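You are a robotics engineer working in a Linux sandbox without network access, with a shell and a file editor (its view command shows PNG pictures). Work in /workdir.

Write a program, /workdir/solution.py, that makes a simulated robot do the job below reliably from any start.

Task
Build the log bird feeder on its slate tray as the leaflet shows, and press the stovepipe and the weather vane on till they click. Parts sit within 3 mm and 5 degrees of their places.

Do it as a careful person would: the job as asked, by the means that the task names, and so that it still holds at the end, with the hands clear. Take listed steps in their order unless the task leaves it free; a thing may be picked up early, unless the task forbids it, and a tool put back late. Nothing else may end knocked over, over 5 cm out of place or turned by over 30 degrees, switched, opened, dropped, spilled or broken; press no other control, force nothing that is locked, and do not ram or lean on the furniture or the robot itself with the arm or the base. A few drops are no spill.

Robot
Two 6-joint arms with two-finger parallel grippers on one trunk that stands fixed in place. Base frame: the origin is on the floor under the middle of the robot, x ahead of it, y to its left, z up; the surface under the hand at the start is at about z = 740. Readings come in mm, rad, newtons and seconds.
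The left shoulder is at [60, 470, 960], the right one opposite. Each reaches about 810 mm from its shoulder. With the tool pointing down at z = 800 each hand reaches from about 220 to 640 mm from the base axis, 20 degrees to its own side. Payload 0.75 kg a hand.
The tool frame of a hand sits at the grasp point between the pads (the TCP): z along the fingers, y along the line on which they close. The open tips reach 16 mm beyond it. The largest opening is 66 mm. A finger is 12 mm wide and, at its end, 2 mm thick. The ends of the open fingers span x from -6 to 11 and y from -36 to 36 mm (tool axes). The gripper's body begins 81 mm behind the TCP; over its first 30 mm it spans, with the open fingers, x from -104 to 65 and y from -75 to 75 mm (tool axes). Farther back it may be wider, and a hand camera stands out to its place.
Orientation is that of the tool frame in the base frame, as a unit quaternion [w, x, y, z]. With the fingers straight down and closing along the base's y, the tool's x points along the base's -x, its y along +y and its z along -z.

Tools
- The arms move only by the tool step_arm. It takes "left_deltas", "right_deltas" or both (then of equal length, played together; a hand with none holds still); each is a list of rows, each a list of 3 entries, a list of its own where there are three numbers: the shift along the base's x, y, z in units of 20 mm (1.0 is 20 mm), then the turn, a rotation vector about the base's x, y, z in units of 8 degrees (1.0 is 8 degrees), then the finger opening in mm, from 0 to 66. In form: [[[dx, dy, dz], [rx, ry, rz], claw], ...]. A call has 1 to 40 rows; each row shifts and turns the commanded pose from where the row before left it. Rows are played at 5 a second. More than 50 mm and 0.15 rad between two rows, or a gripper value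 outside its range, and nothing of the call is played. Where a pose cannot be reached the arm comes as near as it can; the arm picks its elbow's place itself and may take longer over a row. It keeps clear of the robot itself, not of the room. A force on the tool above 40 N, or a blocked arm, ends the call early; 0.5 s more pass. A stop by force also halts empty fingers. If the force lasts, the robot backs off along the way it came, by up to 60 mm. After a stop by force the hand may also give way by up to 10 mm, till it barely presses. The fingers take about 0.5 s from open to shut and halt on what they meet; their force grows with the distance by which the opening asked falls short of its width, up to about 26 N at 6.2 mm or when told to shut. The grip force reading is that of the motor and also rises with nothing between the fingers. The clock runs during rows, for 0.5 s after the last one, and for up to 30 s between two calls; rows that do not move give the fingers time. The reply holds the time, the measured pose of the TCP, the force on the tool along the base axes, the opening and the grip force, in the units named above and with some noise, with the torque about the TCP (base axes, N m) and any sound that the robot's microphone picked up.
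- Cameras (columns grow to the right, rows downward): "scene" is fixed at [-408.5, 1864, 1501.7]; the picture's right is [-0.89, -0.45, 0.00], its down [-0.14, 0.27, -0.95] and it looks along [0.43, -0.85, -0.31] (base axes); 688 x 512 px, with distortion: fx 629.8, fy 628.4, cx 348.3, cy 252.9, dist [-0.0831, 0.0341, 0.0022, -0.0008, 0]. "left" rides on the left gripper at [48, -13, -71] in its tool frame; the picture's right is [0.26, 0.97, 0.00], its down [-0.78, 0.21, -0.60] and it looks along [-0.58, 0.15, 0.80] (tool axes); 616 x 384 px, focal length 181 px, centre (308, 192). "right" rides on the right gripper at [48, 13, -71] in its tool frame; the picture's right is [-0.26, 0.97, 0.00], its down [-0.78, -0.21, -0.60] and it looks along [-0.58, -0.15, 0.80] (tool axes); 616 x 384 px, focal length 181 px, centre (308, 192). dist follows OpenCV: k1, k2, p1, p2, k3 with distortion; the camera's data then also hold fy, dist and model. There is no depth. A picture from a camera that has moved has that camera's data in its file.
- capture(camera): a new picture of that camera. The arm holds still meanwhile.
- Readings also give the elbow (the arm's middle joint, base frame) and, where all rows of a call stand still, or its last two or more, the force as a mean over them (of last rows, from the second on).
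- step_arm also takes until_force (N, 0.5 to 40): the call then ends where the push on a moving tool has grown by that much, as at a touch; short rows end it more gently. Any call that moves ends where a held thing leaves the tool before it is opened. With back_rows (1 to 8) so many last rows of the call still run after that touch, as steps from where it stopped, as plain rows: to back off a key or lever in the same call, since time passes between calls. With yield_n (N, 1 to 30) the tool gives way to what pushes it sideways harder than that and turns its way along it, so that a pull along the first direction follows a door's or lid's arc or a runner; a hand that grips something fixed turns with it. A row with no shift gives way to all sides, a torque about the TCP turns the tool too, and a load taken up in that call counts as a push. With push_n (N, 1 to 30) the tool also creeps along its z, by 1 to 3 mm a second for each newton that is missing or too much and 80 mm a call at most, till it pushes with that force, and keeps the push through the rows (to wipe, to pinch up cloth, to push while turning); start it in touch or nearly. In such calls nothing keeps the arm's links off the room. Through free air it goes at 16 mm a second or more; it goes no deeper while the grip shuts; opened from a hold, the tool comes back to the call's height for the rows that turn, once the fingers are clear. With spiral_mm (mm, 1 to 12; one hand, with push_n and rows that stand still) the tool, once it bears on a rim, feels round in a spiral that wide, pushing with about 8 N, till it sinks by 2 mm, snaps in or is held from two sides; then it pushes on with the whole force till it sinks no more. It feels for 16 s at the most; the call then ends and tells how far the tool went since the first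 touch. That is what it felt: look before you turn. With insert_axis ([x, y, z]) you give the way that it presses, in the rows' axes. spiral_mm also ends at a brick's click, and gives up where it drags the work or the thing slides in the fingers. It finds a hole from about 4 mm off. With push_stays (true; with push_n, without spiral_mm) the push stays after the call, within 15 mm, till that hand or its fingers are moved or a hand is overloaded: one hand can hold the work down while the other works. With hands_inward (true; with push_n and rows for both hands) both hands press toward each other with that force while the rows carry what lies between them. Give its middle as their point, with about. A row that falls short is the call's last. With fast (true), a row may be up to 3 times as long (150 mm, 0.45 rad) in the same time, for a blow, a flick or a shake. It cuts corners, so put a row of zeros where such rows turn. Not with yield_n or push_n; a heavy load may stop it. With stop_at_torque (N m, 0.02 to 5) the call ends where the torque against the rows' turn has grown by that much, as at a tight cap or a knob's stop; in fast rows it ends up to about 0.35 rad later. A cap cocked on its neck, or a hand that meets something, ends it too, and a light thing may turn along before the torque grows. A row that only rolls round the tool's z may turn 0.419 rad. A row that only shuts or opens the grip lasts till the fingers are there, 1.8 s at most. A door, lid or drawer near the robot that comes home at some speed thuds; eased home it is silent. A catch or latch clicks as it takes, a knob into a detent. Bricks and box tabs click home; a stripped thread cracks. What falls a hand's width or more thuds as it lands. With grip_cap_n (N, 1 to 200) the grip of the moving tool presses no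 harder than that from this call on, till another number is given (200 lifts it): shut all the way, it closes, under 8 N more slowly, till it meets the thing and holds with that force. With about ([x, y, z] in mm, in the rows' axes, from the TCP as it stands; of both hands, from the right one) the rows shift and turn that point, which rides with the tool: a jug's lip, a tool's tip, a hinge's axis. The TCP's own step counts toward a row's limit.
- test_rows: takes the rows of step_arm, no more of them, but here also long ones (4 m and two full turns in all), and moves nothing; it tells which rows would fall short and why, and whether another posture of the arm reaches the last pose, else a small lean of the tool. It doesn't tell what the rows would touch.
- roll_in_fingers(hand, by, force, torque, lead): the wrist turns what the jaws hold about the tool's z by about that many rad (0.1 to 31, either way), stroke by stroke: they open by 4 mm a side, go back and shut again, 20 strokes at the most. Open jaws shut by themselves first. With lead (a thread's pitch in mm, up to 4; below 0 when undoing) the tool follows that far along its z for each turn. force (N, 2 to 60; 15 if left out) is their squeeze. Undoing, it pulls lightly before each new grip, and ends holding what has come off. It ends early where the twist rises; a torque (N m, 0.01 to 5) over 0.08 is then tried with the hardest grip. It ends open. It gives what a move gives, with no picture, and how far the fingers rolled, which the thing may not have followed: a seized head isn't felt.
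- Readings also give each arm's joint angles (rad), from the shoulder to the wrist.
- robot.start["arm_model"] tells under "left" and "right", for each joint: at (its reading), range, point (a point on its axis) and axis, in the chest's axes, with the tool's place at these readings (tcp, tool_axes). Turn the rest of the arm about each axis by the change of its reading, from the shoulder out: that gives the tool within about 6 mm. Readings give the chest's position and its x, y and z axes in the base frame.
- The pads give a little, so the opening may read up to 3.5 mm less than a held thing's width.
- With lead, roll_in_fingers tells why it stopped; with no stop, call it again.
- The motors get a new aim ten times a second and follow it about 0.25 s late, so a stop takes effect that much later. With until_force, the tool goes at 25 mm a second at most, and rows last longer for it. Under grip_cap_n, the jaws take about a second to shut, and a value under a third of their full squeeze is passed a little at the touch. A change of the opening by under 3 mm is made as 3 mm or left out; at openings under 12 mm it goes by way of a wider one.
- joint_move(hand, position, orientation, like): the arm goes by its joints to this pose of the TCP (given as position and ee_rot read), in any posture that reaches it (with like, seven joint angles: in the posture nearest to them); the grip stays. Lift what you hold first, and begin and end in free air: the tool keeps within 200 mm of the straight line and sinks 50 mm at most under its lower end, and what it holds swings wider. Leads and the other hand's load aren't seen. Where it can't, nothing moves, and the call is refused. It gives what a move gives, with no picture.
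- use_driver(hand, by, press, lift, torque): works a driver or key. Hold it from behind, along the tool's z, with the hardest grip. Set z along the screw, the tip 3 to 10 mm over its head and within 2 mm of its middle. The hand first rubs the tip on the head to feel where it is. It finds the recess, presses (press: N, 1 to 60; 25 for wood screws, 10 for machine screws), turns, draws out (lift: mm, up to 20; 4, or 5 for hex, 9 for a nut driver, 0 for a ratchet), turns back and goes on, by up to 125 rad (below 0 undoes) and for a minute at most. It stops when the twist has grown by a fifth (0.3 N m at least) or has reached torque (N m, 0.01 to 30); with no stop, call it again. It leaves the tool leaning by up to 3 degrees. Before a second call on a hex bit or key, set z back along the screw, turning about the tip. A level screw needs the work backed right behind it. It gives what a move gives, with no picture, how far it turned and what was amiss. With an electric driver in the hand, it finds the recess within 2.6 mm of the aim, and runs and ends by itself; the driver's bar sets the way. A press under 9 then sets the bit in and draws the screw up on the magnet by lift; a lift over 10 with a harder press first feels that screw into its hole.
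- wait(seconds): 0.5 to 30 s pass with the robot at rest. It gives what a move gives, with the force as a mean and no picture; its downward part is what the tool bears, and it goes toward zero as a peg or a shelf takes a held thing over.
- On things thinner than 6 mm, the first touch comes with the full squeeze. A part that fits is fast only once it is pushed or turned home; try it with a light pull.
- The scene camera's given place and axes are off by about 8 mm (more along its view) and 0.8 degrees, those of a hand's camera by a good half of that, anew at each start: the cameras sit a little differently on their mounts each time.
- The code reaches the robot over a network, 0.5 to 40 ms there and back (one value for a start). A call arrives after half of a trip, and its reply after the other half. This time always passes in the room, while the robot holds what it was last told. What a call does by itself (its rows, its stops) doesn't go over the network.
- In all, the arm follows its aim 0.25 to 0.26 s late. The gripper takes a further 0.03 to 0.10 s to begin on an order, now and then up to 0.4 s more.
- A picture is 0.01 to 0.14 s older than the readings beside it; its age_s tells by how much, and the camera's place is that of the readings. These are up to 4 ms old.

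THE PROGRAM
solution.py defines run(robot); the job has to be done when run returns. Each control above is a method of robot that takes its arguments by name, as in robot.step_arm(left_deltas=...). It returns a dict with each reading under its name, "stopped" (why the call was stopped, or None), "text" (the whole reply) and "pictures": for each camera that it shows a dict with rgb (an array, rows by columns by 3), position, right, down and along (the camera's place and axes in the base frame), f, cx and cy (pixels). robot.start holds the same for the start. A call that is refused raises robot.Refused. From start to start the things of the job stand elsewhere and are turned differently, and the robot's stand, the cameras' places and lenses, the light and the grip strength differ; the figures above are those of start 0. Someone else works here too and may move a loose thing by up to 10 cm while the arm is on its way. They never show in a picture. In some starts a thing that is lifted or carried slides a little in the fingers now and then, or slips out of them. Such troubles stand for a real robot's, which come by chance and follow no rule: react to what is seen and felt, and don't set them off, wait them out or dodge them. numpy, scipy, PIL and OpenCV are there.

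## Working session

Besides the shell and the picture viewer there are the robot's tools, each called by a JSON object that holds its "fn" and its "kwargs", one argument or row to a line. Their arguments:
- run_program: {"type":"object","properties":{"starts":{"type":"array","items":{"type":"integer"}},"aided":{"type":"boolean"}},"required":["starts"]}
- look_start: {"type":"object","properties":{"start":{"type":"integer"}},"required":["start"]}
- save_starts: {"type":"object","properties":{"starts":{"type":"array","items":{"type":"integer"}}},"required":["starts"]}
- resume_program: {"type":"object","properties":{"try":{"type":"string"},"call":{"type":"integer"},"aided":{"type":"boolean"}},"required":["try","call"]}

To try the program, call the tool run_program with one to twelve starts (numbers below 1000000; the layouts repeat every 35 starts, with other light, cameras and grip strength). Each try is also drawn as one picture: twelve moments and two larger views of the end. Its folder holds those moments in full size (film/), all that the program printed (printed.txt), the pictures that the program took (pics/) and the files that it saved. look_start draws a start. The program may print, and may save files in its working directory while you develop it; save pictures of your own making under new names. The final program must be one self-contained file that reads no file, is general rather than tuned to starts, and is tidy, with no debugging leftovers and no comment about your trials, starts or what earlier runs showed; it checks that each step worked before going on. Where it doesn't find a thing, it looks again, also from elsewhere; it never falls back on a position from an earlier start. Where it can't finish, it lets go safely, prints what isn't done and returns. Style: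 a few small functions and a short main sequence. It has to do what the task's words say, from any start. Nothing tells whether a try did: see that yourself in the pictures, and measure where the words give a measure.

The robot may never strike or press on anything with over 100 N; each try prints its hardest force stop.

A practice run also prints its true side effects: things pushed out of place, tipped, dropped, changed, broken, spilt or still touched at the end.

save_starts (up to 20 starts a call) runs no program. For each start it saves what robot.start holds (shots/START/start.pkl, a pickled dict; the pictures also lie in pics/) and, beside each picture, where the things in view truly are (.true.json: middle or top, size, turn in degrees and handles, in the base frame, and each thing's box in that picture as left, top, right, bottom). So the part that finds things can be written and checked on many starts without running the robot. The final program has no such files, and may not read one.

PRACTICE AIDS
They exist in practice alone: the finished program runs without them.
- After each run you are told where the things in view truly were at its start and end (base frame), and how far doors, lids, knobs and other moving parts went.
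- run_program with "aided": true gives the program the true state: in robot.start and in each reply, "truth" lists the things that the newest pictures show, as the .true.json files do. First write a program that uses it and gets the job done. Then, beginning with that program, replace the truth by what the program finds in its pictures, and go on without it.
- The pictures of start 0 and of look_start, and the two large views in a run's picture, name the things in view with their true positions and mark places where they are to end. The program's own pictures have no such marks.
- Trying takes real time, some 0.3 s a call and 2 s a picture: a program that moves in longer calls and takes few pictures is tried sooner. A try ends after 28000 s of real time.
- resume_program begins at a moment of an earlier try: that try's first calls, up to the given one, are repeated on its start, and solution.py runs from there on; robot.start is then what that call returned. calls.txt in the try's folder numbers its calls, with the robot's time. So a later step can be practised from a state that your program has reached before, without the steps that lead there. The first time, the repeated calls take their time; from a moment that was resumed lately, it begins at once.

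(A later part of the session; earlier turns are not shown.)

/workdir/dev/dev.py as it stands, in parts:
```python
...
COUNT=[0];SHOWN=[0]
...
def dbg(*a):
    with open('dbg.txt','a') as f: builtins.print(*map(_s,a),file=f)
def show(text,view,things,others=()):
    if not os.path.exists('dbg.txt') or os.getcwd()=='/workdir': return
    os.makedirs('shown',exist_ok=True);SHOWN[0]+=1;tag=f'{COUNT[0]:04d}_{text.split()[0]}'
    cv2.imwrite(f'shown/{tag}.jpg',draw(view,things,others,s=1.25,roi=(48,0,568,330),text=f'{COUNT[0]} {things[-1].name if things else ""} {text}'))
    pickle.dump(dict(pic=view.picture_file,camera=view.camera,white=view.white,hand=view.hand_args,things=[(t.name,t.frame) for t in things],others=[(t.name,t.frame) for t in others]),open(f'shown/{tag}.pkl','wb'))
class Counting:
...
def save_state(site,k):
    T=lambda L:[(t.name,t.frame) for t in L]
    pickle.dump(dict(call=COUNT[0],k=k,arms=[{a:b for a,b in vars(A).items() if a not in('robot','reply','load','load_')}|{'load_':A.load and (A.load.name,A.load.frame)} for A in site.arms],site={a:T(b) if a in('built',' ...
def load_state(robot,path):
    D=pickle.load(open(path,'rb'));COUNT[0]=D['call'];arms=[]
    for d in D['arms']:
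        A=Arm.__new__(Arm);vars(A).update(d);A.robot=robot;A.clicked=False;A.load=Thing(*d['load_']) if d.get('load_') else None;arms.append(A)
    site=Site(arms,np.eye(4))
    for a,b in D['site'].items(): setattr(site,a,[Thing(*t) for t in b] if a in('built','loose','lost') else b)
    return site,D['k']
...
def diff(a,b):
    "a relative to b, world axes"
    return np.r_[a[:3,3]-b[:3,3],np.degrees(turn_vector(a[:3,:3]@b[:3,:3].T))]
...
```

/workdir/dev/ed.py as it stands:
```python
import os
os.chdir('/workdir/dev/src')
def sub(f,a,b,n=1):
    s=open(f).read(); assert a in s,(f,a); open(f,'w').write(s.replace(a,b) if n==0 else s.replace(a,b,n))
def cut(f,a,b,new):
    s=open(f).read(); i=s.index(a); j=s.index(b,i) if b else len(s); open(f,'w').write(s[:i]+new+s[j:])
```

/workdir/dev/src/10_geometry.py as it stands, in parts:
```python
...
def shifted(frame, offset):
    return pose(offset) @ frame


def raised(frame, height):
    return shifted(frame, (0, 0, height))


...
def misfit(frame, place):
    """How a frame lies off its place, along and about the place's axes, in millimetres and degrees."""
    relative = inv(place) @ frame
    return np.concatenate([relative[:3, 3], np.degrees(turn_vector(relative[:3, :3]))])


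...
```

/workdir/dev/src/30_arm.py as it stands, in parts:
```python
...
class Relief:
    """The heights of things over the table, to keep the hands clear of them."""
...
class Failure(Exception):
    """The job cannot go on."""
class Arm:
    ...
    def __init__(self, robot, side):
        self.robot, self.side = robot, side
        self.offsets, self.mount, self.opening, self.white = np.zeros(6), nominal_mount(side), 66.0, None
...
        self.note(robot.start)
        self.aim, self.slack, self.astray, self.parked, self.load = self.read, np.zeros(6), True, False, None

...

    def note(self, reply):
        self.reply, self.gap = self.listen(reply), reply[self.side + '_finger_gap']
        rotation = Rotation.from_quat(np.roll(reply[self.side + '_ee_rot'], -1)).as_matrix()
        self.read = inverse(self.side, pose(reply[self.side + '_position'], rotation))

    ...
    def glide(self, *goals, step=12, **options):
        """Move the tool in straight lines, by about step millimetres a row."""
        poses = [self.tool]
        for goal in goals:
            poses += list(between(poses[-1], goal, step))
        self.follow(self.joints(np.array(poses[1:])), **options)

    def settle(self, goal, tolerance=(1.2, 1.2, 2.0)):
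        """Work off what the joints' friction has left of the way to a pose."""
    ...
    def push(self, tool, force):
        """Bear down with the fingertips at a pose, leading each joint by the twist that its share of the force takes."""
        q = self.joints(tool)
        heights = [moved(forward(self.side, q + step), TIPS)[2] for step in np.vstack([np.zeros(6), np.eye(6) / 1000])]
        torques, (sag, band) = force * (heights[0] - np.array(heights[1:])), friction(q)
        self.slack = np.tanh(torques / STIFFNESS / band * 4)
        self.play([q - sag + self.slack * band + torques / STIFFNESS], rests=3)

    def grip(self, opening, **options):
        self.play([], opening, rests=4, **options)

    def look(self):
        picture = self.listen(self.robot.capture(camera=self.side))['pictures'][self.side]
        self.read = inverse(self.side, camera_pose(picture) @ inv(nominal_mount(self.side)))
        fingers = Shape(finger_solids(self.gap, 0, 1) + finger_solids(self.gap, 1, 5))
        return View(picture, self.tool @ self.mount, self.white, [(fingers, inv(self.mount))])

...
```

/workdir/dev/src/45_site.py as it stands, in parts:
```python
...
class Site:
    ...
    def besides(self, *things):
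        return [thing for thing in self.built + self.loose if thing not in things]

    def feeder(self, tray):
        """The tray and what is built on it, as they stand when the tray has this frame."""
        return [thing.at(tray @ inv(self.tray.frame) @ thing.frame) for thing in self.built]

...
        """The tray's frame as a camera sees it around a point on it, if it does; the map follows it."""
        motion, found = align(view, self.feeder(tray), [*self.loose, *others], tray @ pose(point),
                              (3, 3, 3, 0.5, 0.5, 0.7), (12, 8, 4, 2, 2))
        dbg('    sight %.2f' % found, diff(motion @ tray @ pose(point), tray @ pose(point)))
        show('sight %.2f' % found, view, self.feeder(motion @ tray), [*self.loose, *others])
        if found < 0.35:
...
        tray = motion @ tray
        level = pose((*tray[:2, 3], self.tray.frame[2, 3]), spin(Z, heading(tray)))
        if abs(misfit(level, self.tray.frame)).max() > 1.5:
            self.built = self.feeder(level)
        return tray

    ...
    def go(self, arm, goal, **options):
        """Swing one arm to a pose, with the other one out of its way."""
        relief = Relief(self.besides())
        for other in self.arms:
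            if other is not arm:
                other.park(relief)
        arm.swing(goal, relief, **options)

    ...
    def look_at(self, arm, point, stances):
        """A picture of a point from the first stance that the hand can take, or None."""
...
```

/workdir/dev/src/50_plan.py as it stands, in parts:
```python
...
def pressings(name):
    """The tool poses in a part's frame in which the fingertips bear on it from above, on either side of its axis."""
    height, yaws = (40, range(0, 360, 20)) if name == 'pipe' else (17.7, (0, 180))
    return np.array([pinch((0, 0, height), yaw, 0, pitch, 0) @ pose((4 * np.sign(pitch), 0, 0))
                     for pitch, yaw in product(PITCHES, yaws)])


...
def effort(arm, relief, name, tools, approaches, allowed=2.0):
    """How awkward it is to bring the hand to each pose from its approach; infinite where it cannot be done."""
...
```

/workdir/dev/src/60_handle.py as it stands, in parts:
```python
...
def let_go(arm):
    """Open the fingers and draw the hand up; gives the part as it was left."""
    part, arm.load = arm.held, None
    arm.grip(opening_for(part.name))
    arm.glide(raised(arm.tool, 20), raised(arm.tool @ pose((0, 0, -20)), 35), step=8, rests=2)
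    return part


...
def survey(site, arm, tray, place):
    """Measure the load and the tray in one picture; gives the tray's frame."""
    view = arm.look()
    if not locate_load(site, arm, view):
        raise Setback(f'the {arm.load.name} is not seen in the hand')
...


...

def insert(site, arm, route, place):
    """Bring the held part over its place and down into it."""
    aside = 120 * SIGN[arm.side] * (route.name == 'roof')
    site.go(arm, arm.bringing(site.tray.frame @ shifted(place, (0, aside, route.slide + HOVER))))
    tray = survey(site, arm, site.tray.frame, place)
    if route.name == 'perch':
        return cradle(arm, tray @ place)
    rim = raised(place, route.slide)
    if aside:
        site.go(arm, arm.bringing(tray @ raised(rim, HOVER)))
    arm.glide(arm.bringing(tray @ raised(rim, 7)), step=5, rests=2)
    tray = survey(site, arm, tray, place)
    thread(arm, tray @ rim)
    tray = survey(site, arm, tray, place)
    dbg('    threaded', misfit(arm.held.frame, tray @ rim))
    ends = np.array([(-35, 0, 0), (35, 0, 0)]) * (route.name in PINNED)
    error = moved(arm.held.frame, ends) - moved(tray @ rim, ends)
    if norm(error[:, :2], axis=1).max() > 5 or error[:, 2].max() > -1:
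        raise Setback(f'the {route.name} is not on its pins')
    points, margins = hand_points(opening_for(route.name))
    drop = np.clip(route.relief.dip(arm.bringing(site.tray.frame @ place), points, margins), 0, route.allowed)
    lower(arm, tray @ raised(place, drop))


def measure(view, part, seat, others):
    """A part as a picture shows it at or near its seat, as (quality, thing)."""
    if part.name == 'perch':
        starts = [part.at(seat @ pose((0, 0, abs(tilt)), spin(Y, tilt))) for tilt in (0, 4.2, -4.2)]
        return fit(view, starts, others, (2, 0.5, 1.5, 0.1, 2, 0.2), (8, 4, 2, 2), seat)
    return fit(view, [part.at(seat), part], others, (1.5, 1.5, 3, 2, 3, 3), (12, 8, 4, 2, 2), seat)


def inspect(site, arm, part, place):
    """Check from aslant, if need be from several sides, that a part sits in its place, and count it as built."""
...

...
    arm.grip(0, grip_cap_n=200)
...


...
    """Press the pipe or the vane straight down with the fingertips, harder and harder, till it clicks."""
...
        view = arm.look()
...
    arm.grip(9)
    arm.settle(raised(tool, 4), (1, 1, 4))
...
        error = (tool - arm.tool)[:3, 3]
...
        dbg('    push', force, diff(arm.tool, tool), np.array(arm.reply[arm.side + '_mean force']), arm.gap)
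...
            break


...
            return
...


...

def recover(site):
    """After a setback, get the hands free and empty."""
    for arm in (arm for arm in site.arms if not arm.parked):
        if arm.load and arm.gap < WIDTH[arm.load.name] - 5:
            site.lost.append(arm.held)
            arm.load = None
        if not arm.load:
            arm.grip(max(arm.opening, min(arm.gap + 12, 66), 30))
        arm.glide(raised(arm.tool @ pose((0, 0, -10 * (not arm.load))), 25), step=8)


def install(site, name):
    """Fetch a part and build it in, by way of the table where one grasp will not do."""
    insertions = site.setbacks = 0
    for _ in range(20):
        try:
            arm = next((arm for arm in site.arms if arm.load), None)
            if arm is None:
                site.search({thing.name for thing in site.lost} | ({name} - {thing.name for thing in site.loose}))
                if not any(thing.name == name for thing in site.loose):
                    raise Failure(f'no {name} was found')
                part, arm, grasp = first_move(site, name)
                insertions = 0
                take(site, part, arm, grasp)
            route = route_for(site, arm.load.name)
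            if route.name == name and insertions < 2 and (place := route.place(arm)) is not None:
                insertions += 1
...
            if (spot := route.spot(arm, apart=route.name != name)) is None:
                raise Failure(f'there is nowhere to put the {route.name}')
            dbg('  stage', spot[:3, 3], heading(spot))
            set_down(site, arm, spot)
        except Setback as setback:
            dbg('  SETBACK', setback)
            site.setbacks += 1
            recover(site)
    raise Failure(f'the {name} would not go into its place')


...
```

View /tmp/a.png

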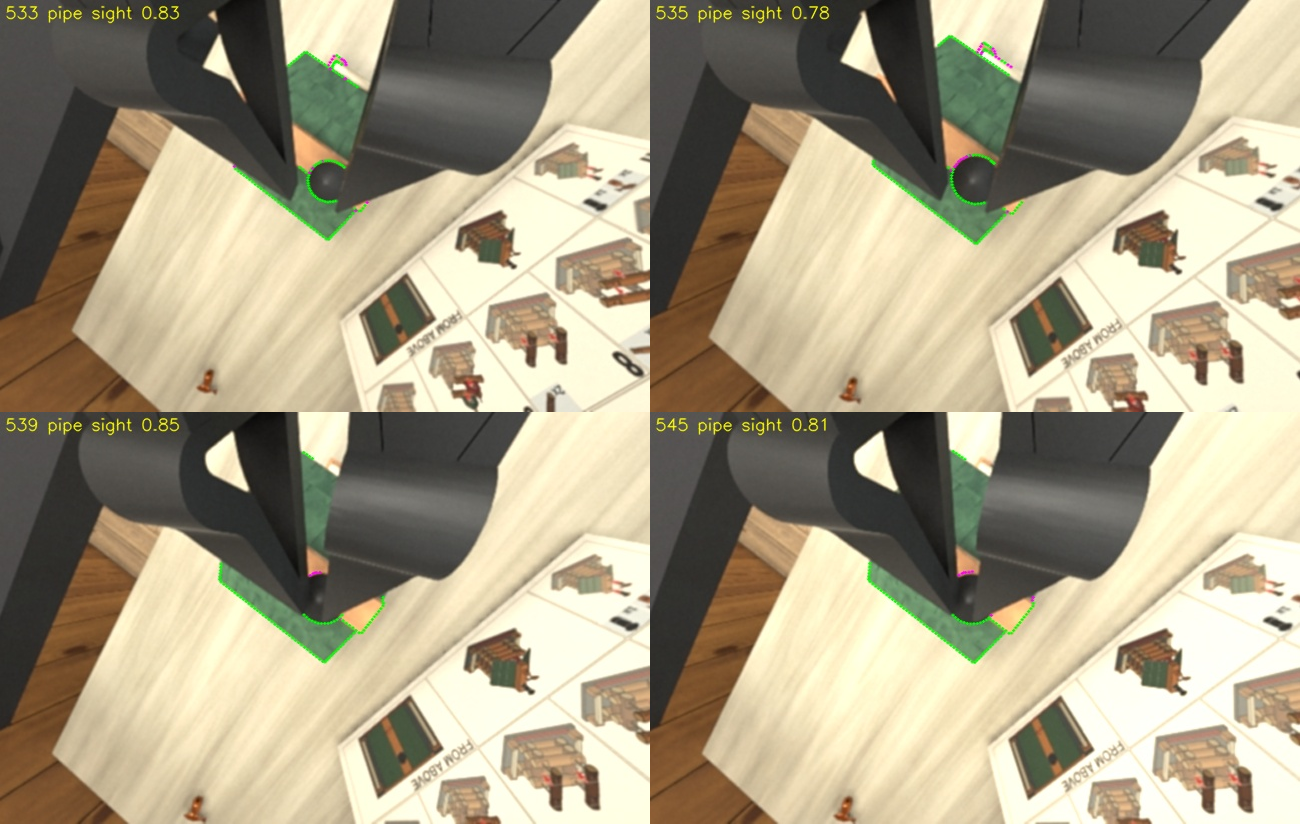

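```bash
cd /workdir/dev; grep -A14 "STEP 16" ../runs/023_start15/dbg.txt | grep -v settle | cut -c1-90; tail -4 ../runs/023_start15/dbg.txt; cat > e_.py <<'EOF'
from ed import *
cut('60_handle.py',"def press_home(","def recover(",'''def straighten(arm, tool):
    """Turn the vane on its pin by pinching the fish between the flat pads."""
    arm.glide(raised(tool, 15), step=5, rests=2)
    arm.settle(raised(tool, 15), (0.8, 0.8, 3))
    arm.grip(0, grip_cap_n=200)
    arm.grip(20)


def press(site, arm, part, stance):
    """Press the pipe or the vane straight down with the fingertips, harder and harder, till it clicks."""
    place, tray = inv(site.tray.frame) @ part.frame, site.tray.frame
    site.go(arm, raised(part.frame @ stance, 35), opening=20)
    for height in (16, 6):
        view = arm.look()
        tray = site.sight(view, tray, place[:3, 3], [], tray)
        if part.name == 'vane':
            quality, seen = measure(view, part.at(tray @ place), tray @ place, site.feeder(tray)[:-1])
            dbg('    vane', quality, misfit(seen.frame, tray @ place))
            show('vane %.2f' % quality, view, [seen], site.feeder(tray)[:-1])
            if quality < 0.4 or abs(misfit(seen.frame, tray @ place)[5]) > 2:
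                straighten(arm, tray @ place @ stance)
        arm.glide(raised(tray @ place @ stance, height), step=5, rests=2)
    tool, lead = tray @ place @ stance, np.zeros(2)
    arm.grip(9)
    arm.settle(raised(tool, 4), (1, 1, 4))
    for force in (1.5, 3, *range(5, 30, 3)):
        error = (tool - arm.tool)[:3, 3]
        lead += 0.5 * (error[:2] - error[:2].clip(-0.8, 0.8))
        arm.push(shifted(tool, (*lead, -error[2])), force)
        dbg('    push', force, diff(arm.tool, tool), np.array(arm.reply[arm.side + '_mean force']), arm.gap)
        if arm.clicked:
            break


def press_home(site, place):
    """Press the part that was built in last till it clicks, from another side each time."""
    tried = np.zeros((len(site.arms), len(stances := pressings(site.built[-1].name))))
    for _ in range(5):
        if any(arm.clicked for arm in site.arms):
            return
        part = site.built[-1]
        tools, relief = part.frame @ stances, Relief(site.besides(part))
        costs = np.array([effort(arm, relief, part.name, tools, raised(tools, 35)) + tools[:, 2, 2] for arm in site.arms])
        side, stance = np.unravel_index((costs + tried).argmin(), costs.shape)
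        arm, tried[side] = site.arms[side], tried[side] + 0.5 * (stances[:, :3, 2] @ stances[stance, :3, 2] > 0.95)
        dbg('  press', arm.side, costs[side, stance], tools[stance, :3, 2])
        with suppress(Setback):
            press(site, arm, part, stances[stance])
        with suppress(Setback):
            arm.glide(raised(arm.tool, 3), rests=2)
            arm.glide(raised(arm.tool, 40), step=6, opening=16)
        if not arm.clicked:
            inspect(site, arm, site.built.pop(), place)
    if not any(arm.clicked for arm in site.arms):
        raise Failure(f'the {site.built[-1].name} did not click')


def build_in(site, arm, route, place):
    """Put the held part in its place, let go of it and make sure that it sits there."""
    for hand in site.arms:
        hand.clicked = False
    insert(site, arm, route, place)
    part = let_go(arm)
    if part.name in ('pipe', 'vane'):
        site.built.append(part.at(site.tray.frame @ place))
        press_home(site, place)
    else:
        inspect(site, arm, part, place)


''')
sub('60_handle.py',"""                insert(site, arm, route, place)
                return inspect(site, arm, let_go(arm), place)
""","""                return build_in(site, arm, route, place)
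""")
sub('60_handle.py',"""    seen = site.sight(view, tray, place[:3, 3], [arm.held])
    return tray if seen is None else seen""","""    return site.sight(view, tray, place[:3, 3], [arm.held], tray)""")
sub('45_site.py',"def sight(self, view, tray, point, others):","def sight(self, view, tray, point, others, otherwise=None):")
sub('45_site.py',"as a camera sees it around a point on it, or None; the map follows it.","as a camera sees it around a point on it, if it does; the map follows it.")
sub('45_site.py',"""        if found < 0.35:
            return None""","""        if found < 0.35:
            return otherwise""")
sub('00_head.py',"from functools","from contextlib import suppress\nfrom functools")
sub('30_arm.py',"""        self.note(robot.start)
""","""        self.clicked = False
        self.note(robot.start)
""")
sub('30_arm.py',"""    def note(self, reply):
""","""    def listen(self, reply):
        self.clicked |= any(sound in str(reply.get('heard')) for sound in ('snap', 'click'))
        return reply

    def note(self, reply):
""")
sub('30_arm.py',"self.reply, self.gap = reply, reply[","self.reply, self.gap = self.listen(reply), reply[")
sub('30_arm.py',"picture = self.robot.capture(camera=self.side)['pictures']","picture = self.listen(self.robot.capture(camera=self.side))['pictures']")
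EOF
python e_.py; sed -i "s/A.robot=robot;A.load/A.robot=robot;A.clicked=False;A.load/" dev.py; cat > /workdir/solution.py <<'EOF'
import sys; sys.path.insert(0,'/workdir/dev')
import dev
from dev import *
def run(robot):
    robot=Counting(robot);site,k=load_state(robot,'/workdir/runs/024_start0/state18.pkl')
    press_home(site,inv(site.tray.frame)@site.built[-1].frame)
    save_state(site,18);dbg('SAVED',COUNT[0])
    install(site,'vane')
    for A in site.arms:
        v=site.look_at(A,site.built[-1].heart,[(170,0,0),(170,0,20),(200,0,20)]);place=inv(site.tray.frame)@site.built[-1].frame
        tray=site.sight(v,site.tray.frame,place[:3,3],[]);q,seen=measure(v,site.built[-1].at(tray@place),tray@place,site.feeder(tray)[:-1])
        dbg('final',q,misfit(seen.frame,tray@place));show('final',v,[seen],site.feeder(tray)[:-1])
EOF
```

```text
STEP 16 roof call 603 t 1669 cpu 144
  start roof [332.4 -394.2 794.4] right cost 0.1 grasp 0.0 direct
    look 0.93 [0.9 0.4 -0.0 0.1 0.2 -0.0]
    gap 23.00 [-0.5 -0.8 -0.3 0.2 -0.1 -0.1]
    load 0.90 [1.0 -0.7 -1.4 -0.0 -0.6 0.0]
    load 0.88 [0.0 -0.0 0.0 0.1 -0.1 0.0]
    sight 0.67 [0.3 -0.4 -2.1 -0.0 -0.1 0.4]
    load 0.86 [-0.1 -0.1 -0.1 -0.1 0.0 0.1]
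    sight 0.00 [0.0 0.0 0.0 0.0 0.0 0.0]
      thread 0 [0.0 0.0 -6.0] [-0.1 0.5 -3.8]
      thread 1 [0.1 -0.4 -7.5] [0.4 -0.4 -5.3]
    load 0.88 [0.1 0.0 0.0 0.0 -0.0 0.0]
      lower [0.5 1.0 4.3 0.2 -0.4 0.0]
    sight 0.65 [0.5 -0.6 -1.4 0.2 0.1 -0.0]
    inspect 0.82 [0.7 -0.2 2.6 0.6 -0.5 0.5]
END call 625 t 1761 cpu 149
```

{"fn": "resume_program", "kwargs": {
  "try": "024_start0",
  "call": 530
}}

```text
start 0: the program ran to its end; ended at 1296 s after 76 calls; force stops 0; side effects: none; picture: runs/028_start0/film.png
truly, at the start (base frame, mm): birch perch middle [348.0, -11.0, 746.0], turned -175.0 degrees; birch perch middle [645.0, -123.0, 746.0], turned -91.0 degrees; long log middle [316.0, 353.0, 752.0], turned -72.0 degrees; long log middle [388.0, 350.0, 752.0], turned -94.0 degrees; short log middle [340.0, 234.0, 752.0], turned 178.0 degrees; short log middle [319.0, 80.0, 752.0], turned 108.0 degrees; long log middle [437.0, 363.0, 752.0], turned -95.0 degrees; long log middle [491.0, 365.0, 752.0], turned -92.0 degrees; short log middle [436.0, 204.0, 752.0], turned -90.0 degrees; short log middle [518.0, 217.0, 752.0], turned -47.0 degrees; long log middle [562.0, 489.0, 752.0], turned -159.0 degrees; long log middle [657.0, 404.0, 752.0], turned -3.0 degrees; short log middle [647.0, 322.0, 752.0], turned -179.0 degrees; short log middle [634.0, 120.0, 752.0], turned 101.0 degrees; red gable middle [504.0, -202.0, 789.0], turned -83.0 degrees; green gable middle [593.0, -194.0, 789.0], turned -91.0 degrees
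truly, at the end (base frame, mm): birch perch middle [506.0, -94.0, 776.0], turned -180.0 degrees; birch perch middle [506.0, 92.0, 776.0], turned 180.0 degrees; long log middle [472.0, -2.0, 766.0], turned 90.0 degrees; long log middle [472.0, -2.0, 789.0], turned -90.0 degrees; short log middle [508.0, 43.0, 778.0], turned 0.0 degrees; short log middle [507.0, -45.0, 778.0], turned 0.0 degrees; long log middle [542.0, -2.0, 789.0], turned -90.0 degrees; short log middle [507.0, -47.0, 801.0], turned 0.0 degrees; short log middle [507.0, -47.0, 825.0], turned 0.0 degrees; long log middle [542.0, -2.0, 813.0], turned 90.0 degrees; long log middle [472.0, -1.0, 813.0], turned -90.0 degrees; short log middle [508.0, 43.0, 801.0], turned 180.0 degrees; short log middle [507.0, 44.0, 825.0], turned 180.0 degrees; red gable middle [471.0, 0.0, 875.0], turned -90.0 degrees; green gable middle [541.0, -2.0, 875.0], turned 89.0 degrees; shingled roof middle [507.0, -1.0, 882.0], turned -92.0 degrees
```

```bash
cd /workdir; grep -v settle runs/028_start0/dbg.txt | cut -c1-130; ls runs/028_start0/shown | grep jpg | tr '\n' ' '
```

```text
  press left -0.73 [0.3 -0.6 -0.7]
    sight 0.84 [-0.4 -3.1 1.8 0.2 -0.3 0.1]
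    sight 0.85 [-0.5 -0.3 -0.2 0.0 -0.1 0.1]
    push 1.50 [-0.1 0.1 2.7 0.2 0.0 -0.2] [-11.2 8.5 0.2] 8.70
    push 3 [0.3 0.1 2.3 0.2 -0.1 -0.4] [-11.3 8.2 4.7] 8.70
    push 5 [0.8 -0.4 1.9 -0.0 0.0 -0.4] [4.7 -3.0 12.6] 9.00
    push 8 [0.8 -0.2 1.8 0.1 -0.1 -0.5] [-8.1 7.1 11.6] 9.00
    push 11 [0.6 -0.1 1.6 0.1 -0.1 -0.5] [-1.3 2.2 16.6] 9.30
      [546] heard=snap
    push 14 [0.6 0.3 0.6 0.2 0.2 -0.4] [-0.7 1.1 19.4] 9.30
SAVED 548
  start vane [550.2 -484.7 746.9] right cost 7.5 grasp 1.7 staged
    look 0.84 [1.5 1.2 -0.2 0.4 -1.5 0.0]
    gap 15.10 [1.1 -0.0 -1.2 0.1 -0.7 -0.3]
    load 0.84 [0.9 -0.2 -1.3 -0.4 -4.3 -1.1]
  stage [476.6 -314.0 740.0] -40.02
    load 0.49 [-0.6 -0.2 0.6 -0.8 1.9 -0.4]
  start vane [479.9 -314.8 748.9] right cost 0.9 grasp 0.4 direct
    look 0.76 [-4.1 -1.3 -0.2 0.4 -0.2 -17.2]
  SETBACK the vane has moved
  start vane [475.8 -313.2 748.7] right cost 0.9 grasp 0.4 direct
    look 0.72 [0.4 -0.1 -0.2 -0.0 0.0 -0.3]
    gap 15.10 [0.1 -1.2 -0.2 0.3 -0.1 0.0]
    load 0.73 [1.3 -1.3 -0.7 0.1 -0.1 0.2]
    load 0.75 [0.1 0.2 -0.3 0.4 0.1 -0.2]
    sight 0.75 [-1.7 0.8 0.4 -0.0 -0.6 -0.5]
    load 0.78 [-0.0 0.1 -0.0 -0.3 -0.2 -0.1]
    sight 0.57 [0.2 -0.1 0.9 -0.1 0.2 0.1]
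      thread 0 [0.0 0.0 -6.0] [1.0 0.2 -9.2]
    load 0.76 [0.1 -0.0 -0.1 0.5 0.0 -0.0]
    sight 0.53 [0.3 -0.3 0.1 0.0 0.1 0.1]
    threaded [0.2 0.3 -9.3 0.1 0.1 0.5]
      lower [2.3 1.5 2.2 0.8 -0.1 0.0]
  press left -0.80 [-0.0 -0.6 -0.8]
    sight 0.74 [-0.9 -0.7 1.2 0.1 -0.7 -0.1]
    vane 0.69 [-0.2 0.6 1.4 0.2 -0.3 1.5]
    sight 0.79 [-0.6 -0.0 -0.2 0.0 -0.3 0.1]
    vane 0.81 [0.2 0.2 1.5 0.5 -1.1 1.2]
    push 1.50 [-0.6 1.0 5.6 0.2 0.2 -0.2] [-12.6 10.2 -1.3] 8.70
    push 3 [-0.0 0.5 5.3 0.1 -0.0 -0.3] [2.5 -1.4 7.8] 8.70
    push 5 [-0.1 0.5 5.0 0.1 0.1 -0.3] [-10.2 8.9 7.4] 9.00
    push 8 [-0.0 0.4 4.8 0.1 0.2 -0.2] [-3.1 3.4 13.1] 9.00
      [599] heard=snap
    push 11 [0.5 0.5 3.7 -0.3 0.3 -0.4] [6.6 -3.9 19.9] 9.00
    sight 0.75 [-1.4 -0.5 1.6 0.1 -0.5 -0.1]
final 0.84 [-0.1 0.2 -0.1 0.1 0.9 0.8]
    sight 0.79 [-2.0 0.4 0.7 0.2 -0.4 0.1]
final 0.93 [0.3 0.2 0.3 -0.4 -0.8 1.8]
0533_sight.jpg 0535_sight.jpg 0551_pick.jpg 0558_load.jpg 0560_load.jpg 0565_pick.jpg 0569_pick.jpg 0574_load.jpg 0577_load.jpg 0577_sight.jpg 0579_load.jpg 0579_sight.jpg 0581_load.jpg 0581_sight.jpg 0587_sight.jpg 0587_vane.jpg 0589_sight.jpg 0589_vane.jpg 0603_final.jpg 0603_sight.jpg 0606_final.jpg 0606_sight.jpg 
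```

```bash
cd /workdir/dev; ls -la . src; wc -l src/*.py; cat src/00_head.py src/10_geometry.py src/15_parts.py
```

```text
.:
total 34316
drwxr-xr-x 4 agent agent     4096 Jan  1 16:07 .
drwxr-xr-x 7 agent agent     4096 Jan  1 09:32 ..
drwxr-xr-x 2 agent agent     4096 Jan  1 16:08 __pycache__
-rw-r--r-- 1 agent agent     1732 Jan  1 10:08 body.py
-rw-r--r-- 1 agent agent     1269 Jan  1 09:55 cal2.py
-rw-r--r-- 1 agent agent      921 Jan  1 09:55 cal3.py
-rw-r--r-- 1 agent agent     2507 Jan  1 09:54 cal_parts.py
-rw-r--r-- 1 agent agent     1835 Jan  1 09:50 cal_tray.py
-rw-r--r-- 1 agent agent     3871 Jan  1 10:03 calib.py
-rw-r--r-- 1 agent agent     1746 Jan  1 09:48 col.py
-rw-r--r-- 1 agent agent      752 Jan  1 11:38 crop.py
-rw-r--r-- 1 agent agent     7032 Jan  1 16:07 dev.py
-rw-r--r-- 1 agent agent     4862 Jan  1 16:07 e_.py
-rw-r--r-- 1 agent agent      290 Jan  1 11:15 ed.py
-rw-r--r-- 1 agent agent   865000 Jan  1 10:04 err1.pkl
-rw-r--r-- 1 agent agent     1682 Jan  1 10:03 err1.py
-rw-r--r-- 1 agent agent     2090 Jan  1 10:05 err2.py
-rw-r--r-- 1 agent agent     1323 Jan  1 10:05 fin1.py
-rw-r--r-- 1 agent agent     2822 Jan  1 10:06 fin2.py
-rw-r--r-- 1 agent agent     2313 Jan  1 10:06 fin3.py
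-rw-r--r-- 1 agent agent 34066255 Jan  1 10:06 fin_med.pkl
-rw-r--r-- 1 agent agent     1561 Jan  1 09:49 fing.py
-rw-r--r-- 1 agent agent      807 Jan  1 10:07 fric.py
-rw-r--r-- 1 agent agent      872 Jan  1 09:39 grid.py
-rw-r--r-- 1 agent agent     3675 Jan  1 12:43 layout0.pkl
-rw-r--r-- 1 agent agent     3675 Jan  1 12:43 layout10.pkl
-rw-r--r-- 1 agent agent     3675 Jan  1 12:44 layout13.pkl
-rw-r--r-- 1 agent agent     3675 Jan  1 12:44 layout15.pkl
-rw-r--r-- 1 agent agent     3675 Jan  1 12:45 layout16.pkl
-rw-r--r-- 1 agent agent     3675 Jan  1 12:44 layout2.pkl
-rw-r--r-- 1 agent agent     3675 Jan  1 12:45 layout21.pkl
-rw-r--r-- 1 agent agent     3675 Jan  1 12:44 layout3.pkl
-rw-r--r-- 1 agent agent     3675 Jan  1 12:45 layout30.pkl
-rw-r--r-- 1 agent agent     3675 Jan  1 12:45 layout7.pkl
-rwxr-xr-x 1 agent agent      193 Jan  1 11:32 lg.sh
-rw-r--r-- 1 agent agent     4991 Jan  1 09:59 lib0.py
-rw-r--r-- 1 agent agent     1275 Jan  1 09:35 maps.py
-rw-r--r-- 1 agent agent      438 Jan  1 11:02 sh.py
-rw-r--r-- 1 agent agent      637 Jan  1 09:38 show.py
drwxr-xr-x 2 agent agent     4096 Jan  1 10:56 src
-rw-r--r-- 1 agent agent     1013 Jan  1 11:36 t_find.py
-rw-r--r-- 1 agent agent      727 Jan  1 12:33 t_fp.py
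-rw-r--r-- 1 agent agent     1056 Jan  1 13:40 t_insp.py
-rw-r--r-- 1 agent agent      607 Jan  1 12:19 t_perch.py
-rw-r--r-- 1 agent agent      728 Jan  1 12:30 t_pipe.py
-rw-r--r-- 1 agent agent     1302 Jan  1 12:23 t_prof.py
-rw-r--r-- 1 agent agent      678 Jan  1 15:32 t_stiff.py
-rw-r--r-- 1 agent agent     1001 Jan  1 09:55 tvr.py
-rw-r--r-- 1 agent agent      591 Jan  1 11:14 z.py

src:
total 108
drwxr-xr-x 2 agent agent  4096 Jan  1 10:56 .
drwxr-xr-x 4 agent agent  4096 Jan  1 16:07 ..
-rw-r--r-- 1 agent agent  1513 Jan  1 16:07 00_head.py
-rw-r--r-- 1 agent agent  5528 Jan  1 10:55 10_geometry.py
-rw-r--r-- 1 agent agent  4824 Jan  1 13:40 15_parts.py
-rw-r--r-- 1 agent agent  9824 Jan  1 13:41 20_vision.py
-rw-r--r-- 1 agent agent  9900 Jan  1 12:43 25_search.py
-rw-r--r-- 1 agent agent 13643 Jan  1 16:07 30_arm.py
-rw-r--r-- 1 agent agent  3656 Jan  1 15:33 40_setup.py
-rw-r--r-- 1 agent agent  5793 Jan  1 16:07 45_site.py
-rw-r--r-- 1 agent agent 10452 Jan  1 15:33 50_plan.py
-rw-r--r-- 1 agent agent 14166 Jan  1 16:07 60_handle.py
   36 src/00_head.py
  136 src/10_geometry.py
   96 src/15_parts.py
  153 src/20_vision.py
  178 src/25_search.py
  260 src/30_arm.py
   71 src/40_setup.py
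  109 src/45_site.py
  186 src/50_plan.py
  298 src/60_handle.py
 1523 total
from collections import Counter
from contextlib import suppress
from functools import cache, cached_property
from itertools import product
from operator import itemgetter

import cv2
import numpy as np
from numpy.linalg import inv, norm
from scipy.ndimage import distance_transform_edt, maximum_filter1d
from scipy.optimize import least_squares
from scipy.spatial import ConvexHull
from scipy.spatial.transform import Rotation

TABLE = 740.0
merit = itemgetter(0)

# Ranges of log(red / green), log(blue / green) and log(green), each relative to the table's colour.
COLOURS = {
    'table': [(-0.08, 0.06), (-0.08, 0.10), (-1.6, 0.8)],
    'pine': [(0.15, 0.55), (-0.70, -0.18), (-1.6, 0.5)],
    'walnut': [(0.15, 0.50), (-0.30, 0.02), (-2.0, 0.0)],
    'grain': [(0.03, 0.25), (-0.50, -0.10), (-1.8, 0.0)],
    'birch': [(-0.08, 0.06), (-0.12, 0.10), (-0.8, 1.0)],
    'slate': [(-0.22, -0.06), (0.10, 0.28), (-1.8, 0.0)],
    'red': [(0.45, 1.30), (-0.20, 0.18), (-2.2, -0.1)],
    'green': [(-0.80, -0.22), (-0.25, 0.15), (-2.2, 0.1)],
    'brass': [(-0.05, 0.45), (-1.30, -0.15), (-1.8, 0.9)],
    'copper': [(0.28, 1.00), (-1.20, -0.25), (-1.8, 0.6)],
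    'black': [(-0.25, 0.05), (-0.02, 0.32), (-3.5, -0.6)],
    'ink': [(-0.40, 0.60), (-0.60, 0.25), (-3.0, -0.4)],
    'hole': [(-0.20, 0.80), (-0.90, 0.25), (-4.0, -0.45)],
    'finger': [(-0.25, 0.15), (-0.10, 0.35), (-3.5, -0.4)],
}
MATERIAL = {name: index for index, name in enumerate(COLOURS)}
PALETTE = np.array(list(COLOURS.values()), np.float32)
# ---------------------------------------------------------------- poses

X, Y, Z = np.eye(3)
DOWNWARD = np.diag([-1.0, 1.0, -1.0])


def pose(position=(0, 0, 0), rotation=np.eye(3)):
    result = np.eye(4)
    result[:3, :3], result[:3, 3] = rotation, position
    return result


def turn(vector):
    """The rotation matrix of a rotation vector."""
    return cv2.Rodrigues(np.array(vector, float))[0]


def spin(axis, degrees):
    return turn(axis * np.radians(degrees))


def turn_vector(rotation):
    return Rotation.from_matrix(rotation).as_rotvec()


def shifted(frame, offset):
    return pose(offset) @ frame


def raised(frame, height):
    return shifted(frame, (0, 0, height))


def moved(frame, points):
    return points @ frame[:3, :3].T + frame[:3, 3]


def unit(vectors):
    return vectors / (norm(vectors, axis=-1, keepdims=True) + 1e-12)


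def between(start, end, step):
    """Poses on the straight way from start to end, about step millimetres apart; a radian counts as 150."""
    shift, twist = end[:3, 3] - start[:3, 3], turn_vector(end[:3, :3] @ start[:3, :3].T)
    shares = np.linspace(0, 1, int(max(norm(shift), 150 * norm(twist)) / step) + 2)[1:]
    return np.array([pose(start[:3, 3] + share * shift, turn(share * twist) @ start[:3, :3]) for share in shares])


def misfit(frame, place):
    """How a frame lies off its place, along and about the place's axes, in millimetres and degrees."""
    relative = inv(place) @ frame
    return np.concatenate([relative[:3, 3], np.degrees(turn_vector(relative[:3, :3]))])


def heading(frame):
    """The direction of a frame's x axis on the table, in degrees."""
    return np.degrees(np.arctan2(frame[1, 0], frame[0, 0]))


# ---------------------------------------------------------------- shapes

class Shape:
    """A rigid thing made of convex solids, each given as (material, corner points)."""

    def __init__(self, solids):
        self.materials = np.array([MATERIAL[name] for name, _ in solids])
        self.corners = np.vstack([points for _, points in solids])
        self.middles = np.array([np.mean(points, axis=0) for _, points in solids])
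        planes, ends, sides, owners, first = [], [], [], [], 0
        for index, (_, points) in enumerate(solids):
            hull = ConvexHull(points)
            planes.append(np.unique(hull.equations.round(5) + 0.0, axis=0))
            normals = hull.equations[:, :3]
            for face, corner in np.argwhere(hull.neighbors > np.arange(len(normals))[:, None]):
                pair = normals[[face, hull.neighbors[face, corner]]]
                if pair[0] @ pair[1] < 0.9999:
                    ends.append(first + np.delete(hull.simplices[face], corner))
                    sides.append(pair)
                    owners.append(index)
            first += len(points)
        self.ends, self.sides, self.owners = np.array(ends), np.array(sides), np.array(owners)
        self.planes = np.vstack(planes).astype(np.float32)
        self.starts = np.cumsum([0] + [len(group) for group in planes[:-1]])
        self.low, self.high = self.corners.min(axis=0), self.corners.max(axis=0)
        self.filling = np.vstack([lattice(*zip(points.min(axis=0), points.max(axis=0)), 25) for _, points in solids])

    def hit(self, eye, rays):
        """How far along each ray from the eye the shape is met, and the material there."""
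        depth, material = np.full(len(rays), np.inf), np.zeros(len(rays), int)
        with np.errstate(all='ignore'):
            slabs = (np.array([self.low, self.high]) - eye)[:, None] / rays
            near = slabs.min(axis=0).max(axis=1) <= slabs.max(axis=0).min(axis=1)
            if near.any():
                slope = rays[near].astype(np.float32) @ self.planes[:, :3].T
                reach = -(self.planes @ np.append(eye, 1).astype(np.float32)) / slope
                enter = np.maximum.reduceat(np.where(slope < 0, reach, -np.inf), self.starts, axis=1)
                leave = np.minimum.reduceat(np.where(slope >= 0, reach, np.inf), self.starts, axis=1)
                enter[(enter > leave) | (enter < 0)] = np.inf
                depth[near], material[near] = enter.min(axis=1), self.materials[enter.argmin(axis=1)]
        return depth, material * np.isfinite(depth)


def box(x, y, z):
    return np.array([(a, b, c) for a in x for b in y for c in z], float)


def lattice(x, y, z, step):
    """Points about step apart that fill a box."""
    return box(*(np.linspace(low, high, int((high - low) / step + 1.7)) for low, high in (x, y, z)))


def both(half):
    return -half, half


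def lathe(profile, x=0.0, y=0.0, sides=16):
    """The points of a solid of revolution about an upright axis, from (z, radius) pairs."""
    angles = np.arange(sides) * 2 * np.pi / sides
    return np.array([(x + r * np.cos(a), y + r * np.sin(a), z) for z, r in profile for a in angles])


def rod(profile, squareness, sides=24):
    """The points of a rod along x with a rounded square section, from (x, half width) pairs."""
    angles = np.arange(sides) * 2 * np.pi / sides
    ring = np.column_stack([np.cos(angles), np.sin(angles)])
    ring /= norm(ring, squareness, axis=1, keepdims=True)
    return np.array([(x, *(half * point)) for x, half in profile for point in ring])


def plate(outline, thickness):
    """The points of a flat plate in the x-z plane."""
    return np.array([(x, y, z) for x, z in outline for y in both(thickness / 2)], float)


def disc(x, z, radius):
    return 'hole', lathe([(z - 0.05, radius), (z + 0.05, radius)], x)
# ---------------------------------------------------------------- the parts, as measured

def log_solids(wood, hole):
    """A notched log along x with a hole on either side of its middle."""
    core = rod([(-hole - 14, 11.8), (hole + 14, 11.8)], 2.7)
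    core[:, 2] = np.where(abs(core[:, 2]) > 5.5, np.sign(core[:, 2]) * 6, core[:, 2])
    solids = [(wood, core), (wood, rod([(14 - hole, 11.8), (hole - 14, 11.8)], 2.7))]
    for end in (1, -1):
        solids.append((wood, rod([(end * (hole + x), r) for x, r in [(14, 11.8), (21, 11.8), (22, 10.8)]], 2.7)))
        solids.append(('grain', rod([(end * (hole + x), 10.5) for x in (22, 22.05)], 2.7)))
        solids.append(disc(end * hole, 6, 3.4))
    return solids


def gable_solids(paint, pin):
    face = [(-30, 8), (30, 8), (30, 38.5), (7, 53), (-7, 53), (-30, 38.5)]
    spike = lathe([(53, pin), (85.5, pin), (87, pin - 1)])
    return log_solids('pine', 45) + [(paint, plate(face, 11.8)), ('brass', spike)]


def roof_solids():
    """The origin is on top of the ridge beam, and x runs from the small hole to the large one."""
    slope = [(12, -20.6), (73, -61.7), (69.5, -66), (12, -26.6)]
    solids = [('pine', box(both(66), both(12), (-22, 0))), disc(-35, 0, 4.3), disc(35, 0, 6.25)]
    return solids + [('green', np.array([(x, side * y, z) for x in both(66) for y, z in slope])) for side in (1, -1)]


def vane_solids():
    """The origin is at the mouth of the socket, and x points to the fish's head."""
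    body = [(19.3, 37.2), (11.6, 43), (-0.3, 44.7), (-12.8, 37.2), (-0.8, 29.6), (12.1, 31.4)]
    tail = [(-12.3, 37.2), (-20.6, 43.4), (-20.6, 29.6)]
    solids = lathe([(0, 8), (17.7, 8)]), lathe([(17.7, 1.9), (30.6, 1.9)], sides=8), plate(body, 1.6), plate(tail, 1.6)
    return [('copper', points) for points in solids]


def pipe_solids():
    profiles = [(0, 9), (30.5, 9)], [(30.5, 6), (33.4, 6)], [(33.4, 13), (34, 13), (42.5, 0.5)]
    return [('black', lathe(profile)) for profile in profiles]


def tray_solids():
    """The origin is on top of the slate, and x points away from the red rail."""
    solids = [('slate', box(both(72), both(105), (-0.5, 0))), ('black', box(both(72), both(105), (-11.5, -0.5))),
              ('black', box(both(30), both(60), (-14, -11.5))),
              ('red', box((-72, -64), both(80), (0, 8))), ('pine', box((66, 72), both(80), (0, 8)))]
    cradle = [box((48, 64), (82, 104), (0, 16)), box((59, 64), (82, 104), (16, 24.5)),
              box((48, 59), (82, 86), (16, 24.5)), box((48, 59), (100, 104), (16, 24.5))]
    for x, y in [(1, 1), (1, -1), (-1, 1), (-1, -1)]:
        solids.append(('brass', lathe([(0, 2.5), (91.5, 2.5), (93.3, 1)], 35 * x, 45 * y)))
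        solids += [('pine', block * (x, y, 1)) for block in cradle]
    return solids


def leaflet_solids():
    """The leaning card, known by its picture of the feeder from above; the origin is on its bottom edge."""
    printed = [('green', 0.6, (7, 36), (15, 77)), ('green', 0.6, (-36, -7), (15, 77)), ('pine', 0.6, (-7, 7), (15, 77)),
               ('ink', 0.3, both(51), (11, 81)), ('table', 0.0, (-91, 329), (0, 297))]
    return [(colour, box((-raised, 1), across, up) @ spin(Y, 30).T) for colour, raised, across, up in printed]


SHAPES = {name: Shape(solids) for name, solids in {
    'tray': tray_solids(),
    'leaflet': leaflet_solids(),
    'perch': [('birch', rod([(-58, 5.3), (-57.3, 6), (57.3, 6), (58, 5.3)], 2, 16))],
    'long log': log_solids('pine', 45),
    'short log': log_solids('walnut', 35),
    'red gable': gable_solids('red', 3),
    'green gable': gable_solids('green', 5),
    'roof': roof_solids(),
    'vane': vane_solids(),
    'pipe': pipe_solids(),
}.items()}

KIT = Counter({'leaflet': 1, 'roof': 1, 'red gable': 1, 'green gable': 1, 'long log': 6, 'short log': 6, 'perch': 2,
               'pipe': 1, 'vane': 1})
REVERSIBLE = 'perch', 'long log', 'short log', 'red gable', 'green gable'
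PINNED = 'long log', 'short log', 'red gable', 'green gable', 'roof'
RESTS = {name: [np.eye(3)] for name in SHAPES}
RESTS['pipe'] = [spin(Y, 83)]
RESTS['vane'] += [spin(X, 90) @ spin(Z, roll) for roll in (0, 180, -16, 16, 164, 196)]


def leaflet_steps():
    """The parts in the leaflet's order, each with its place on the tray and how far it slides down into it."""
    for y in both(93):
        yield 'perch', pose((0, y, 22)), 8.5
    for z in (12, 36, 60):
        for x in both(-35):
            yield 'long log', pose((x, 0, z), spin(Z, 90)), 99.3 - z
        for y in both(45):
            yield 'short log', pose((0, y, z + 12)), 87.3 - z
    yield 'green gable', pose((35, 0, 84), spin(Z, 90)), 15.3
    yield 'red gable', pose((-35, 0, 84), spin(Z, 90)), 15.3
    yield 'roof', pose((0, 0, 159)), 34
    yield 'pipe', pose((35, 0, 159)), 12
    yield 'vane', pose((-35, 0, 159), spin(Z, 90)), 12
```

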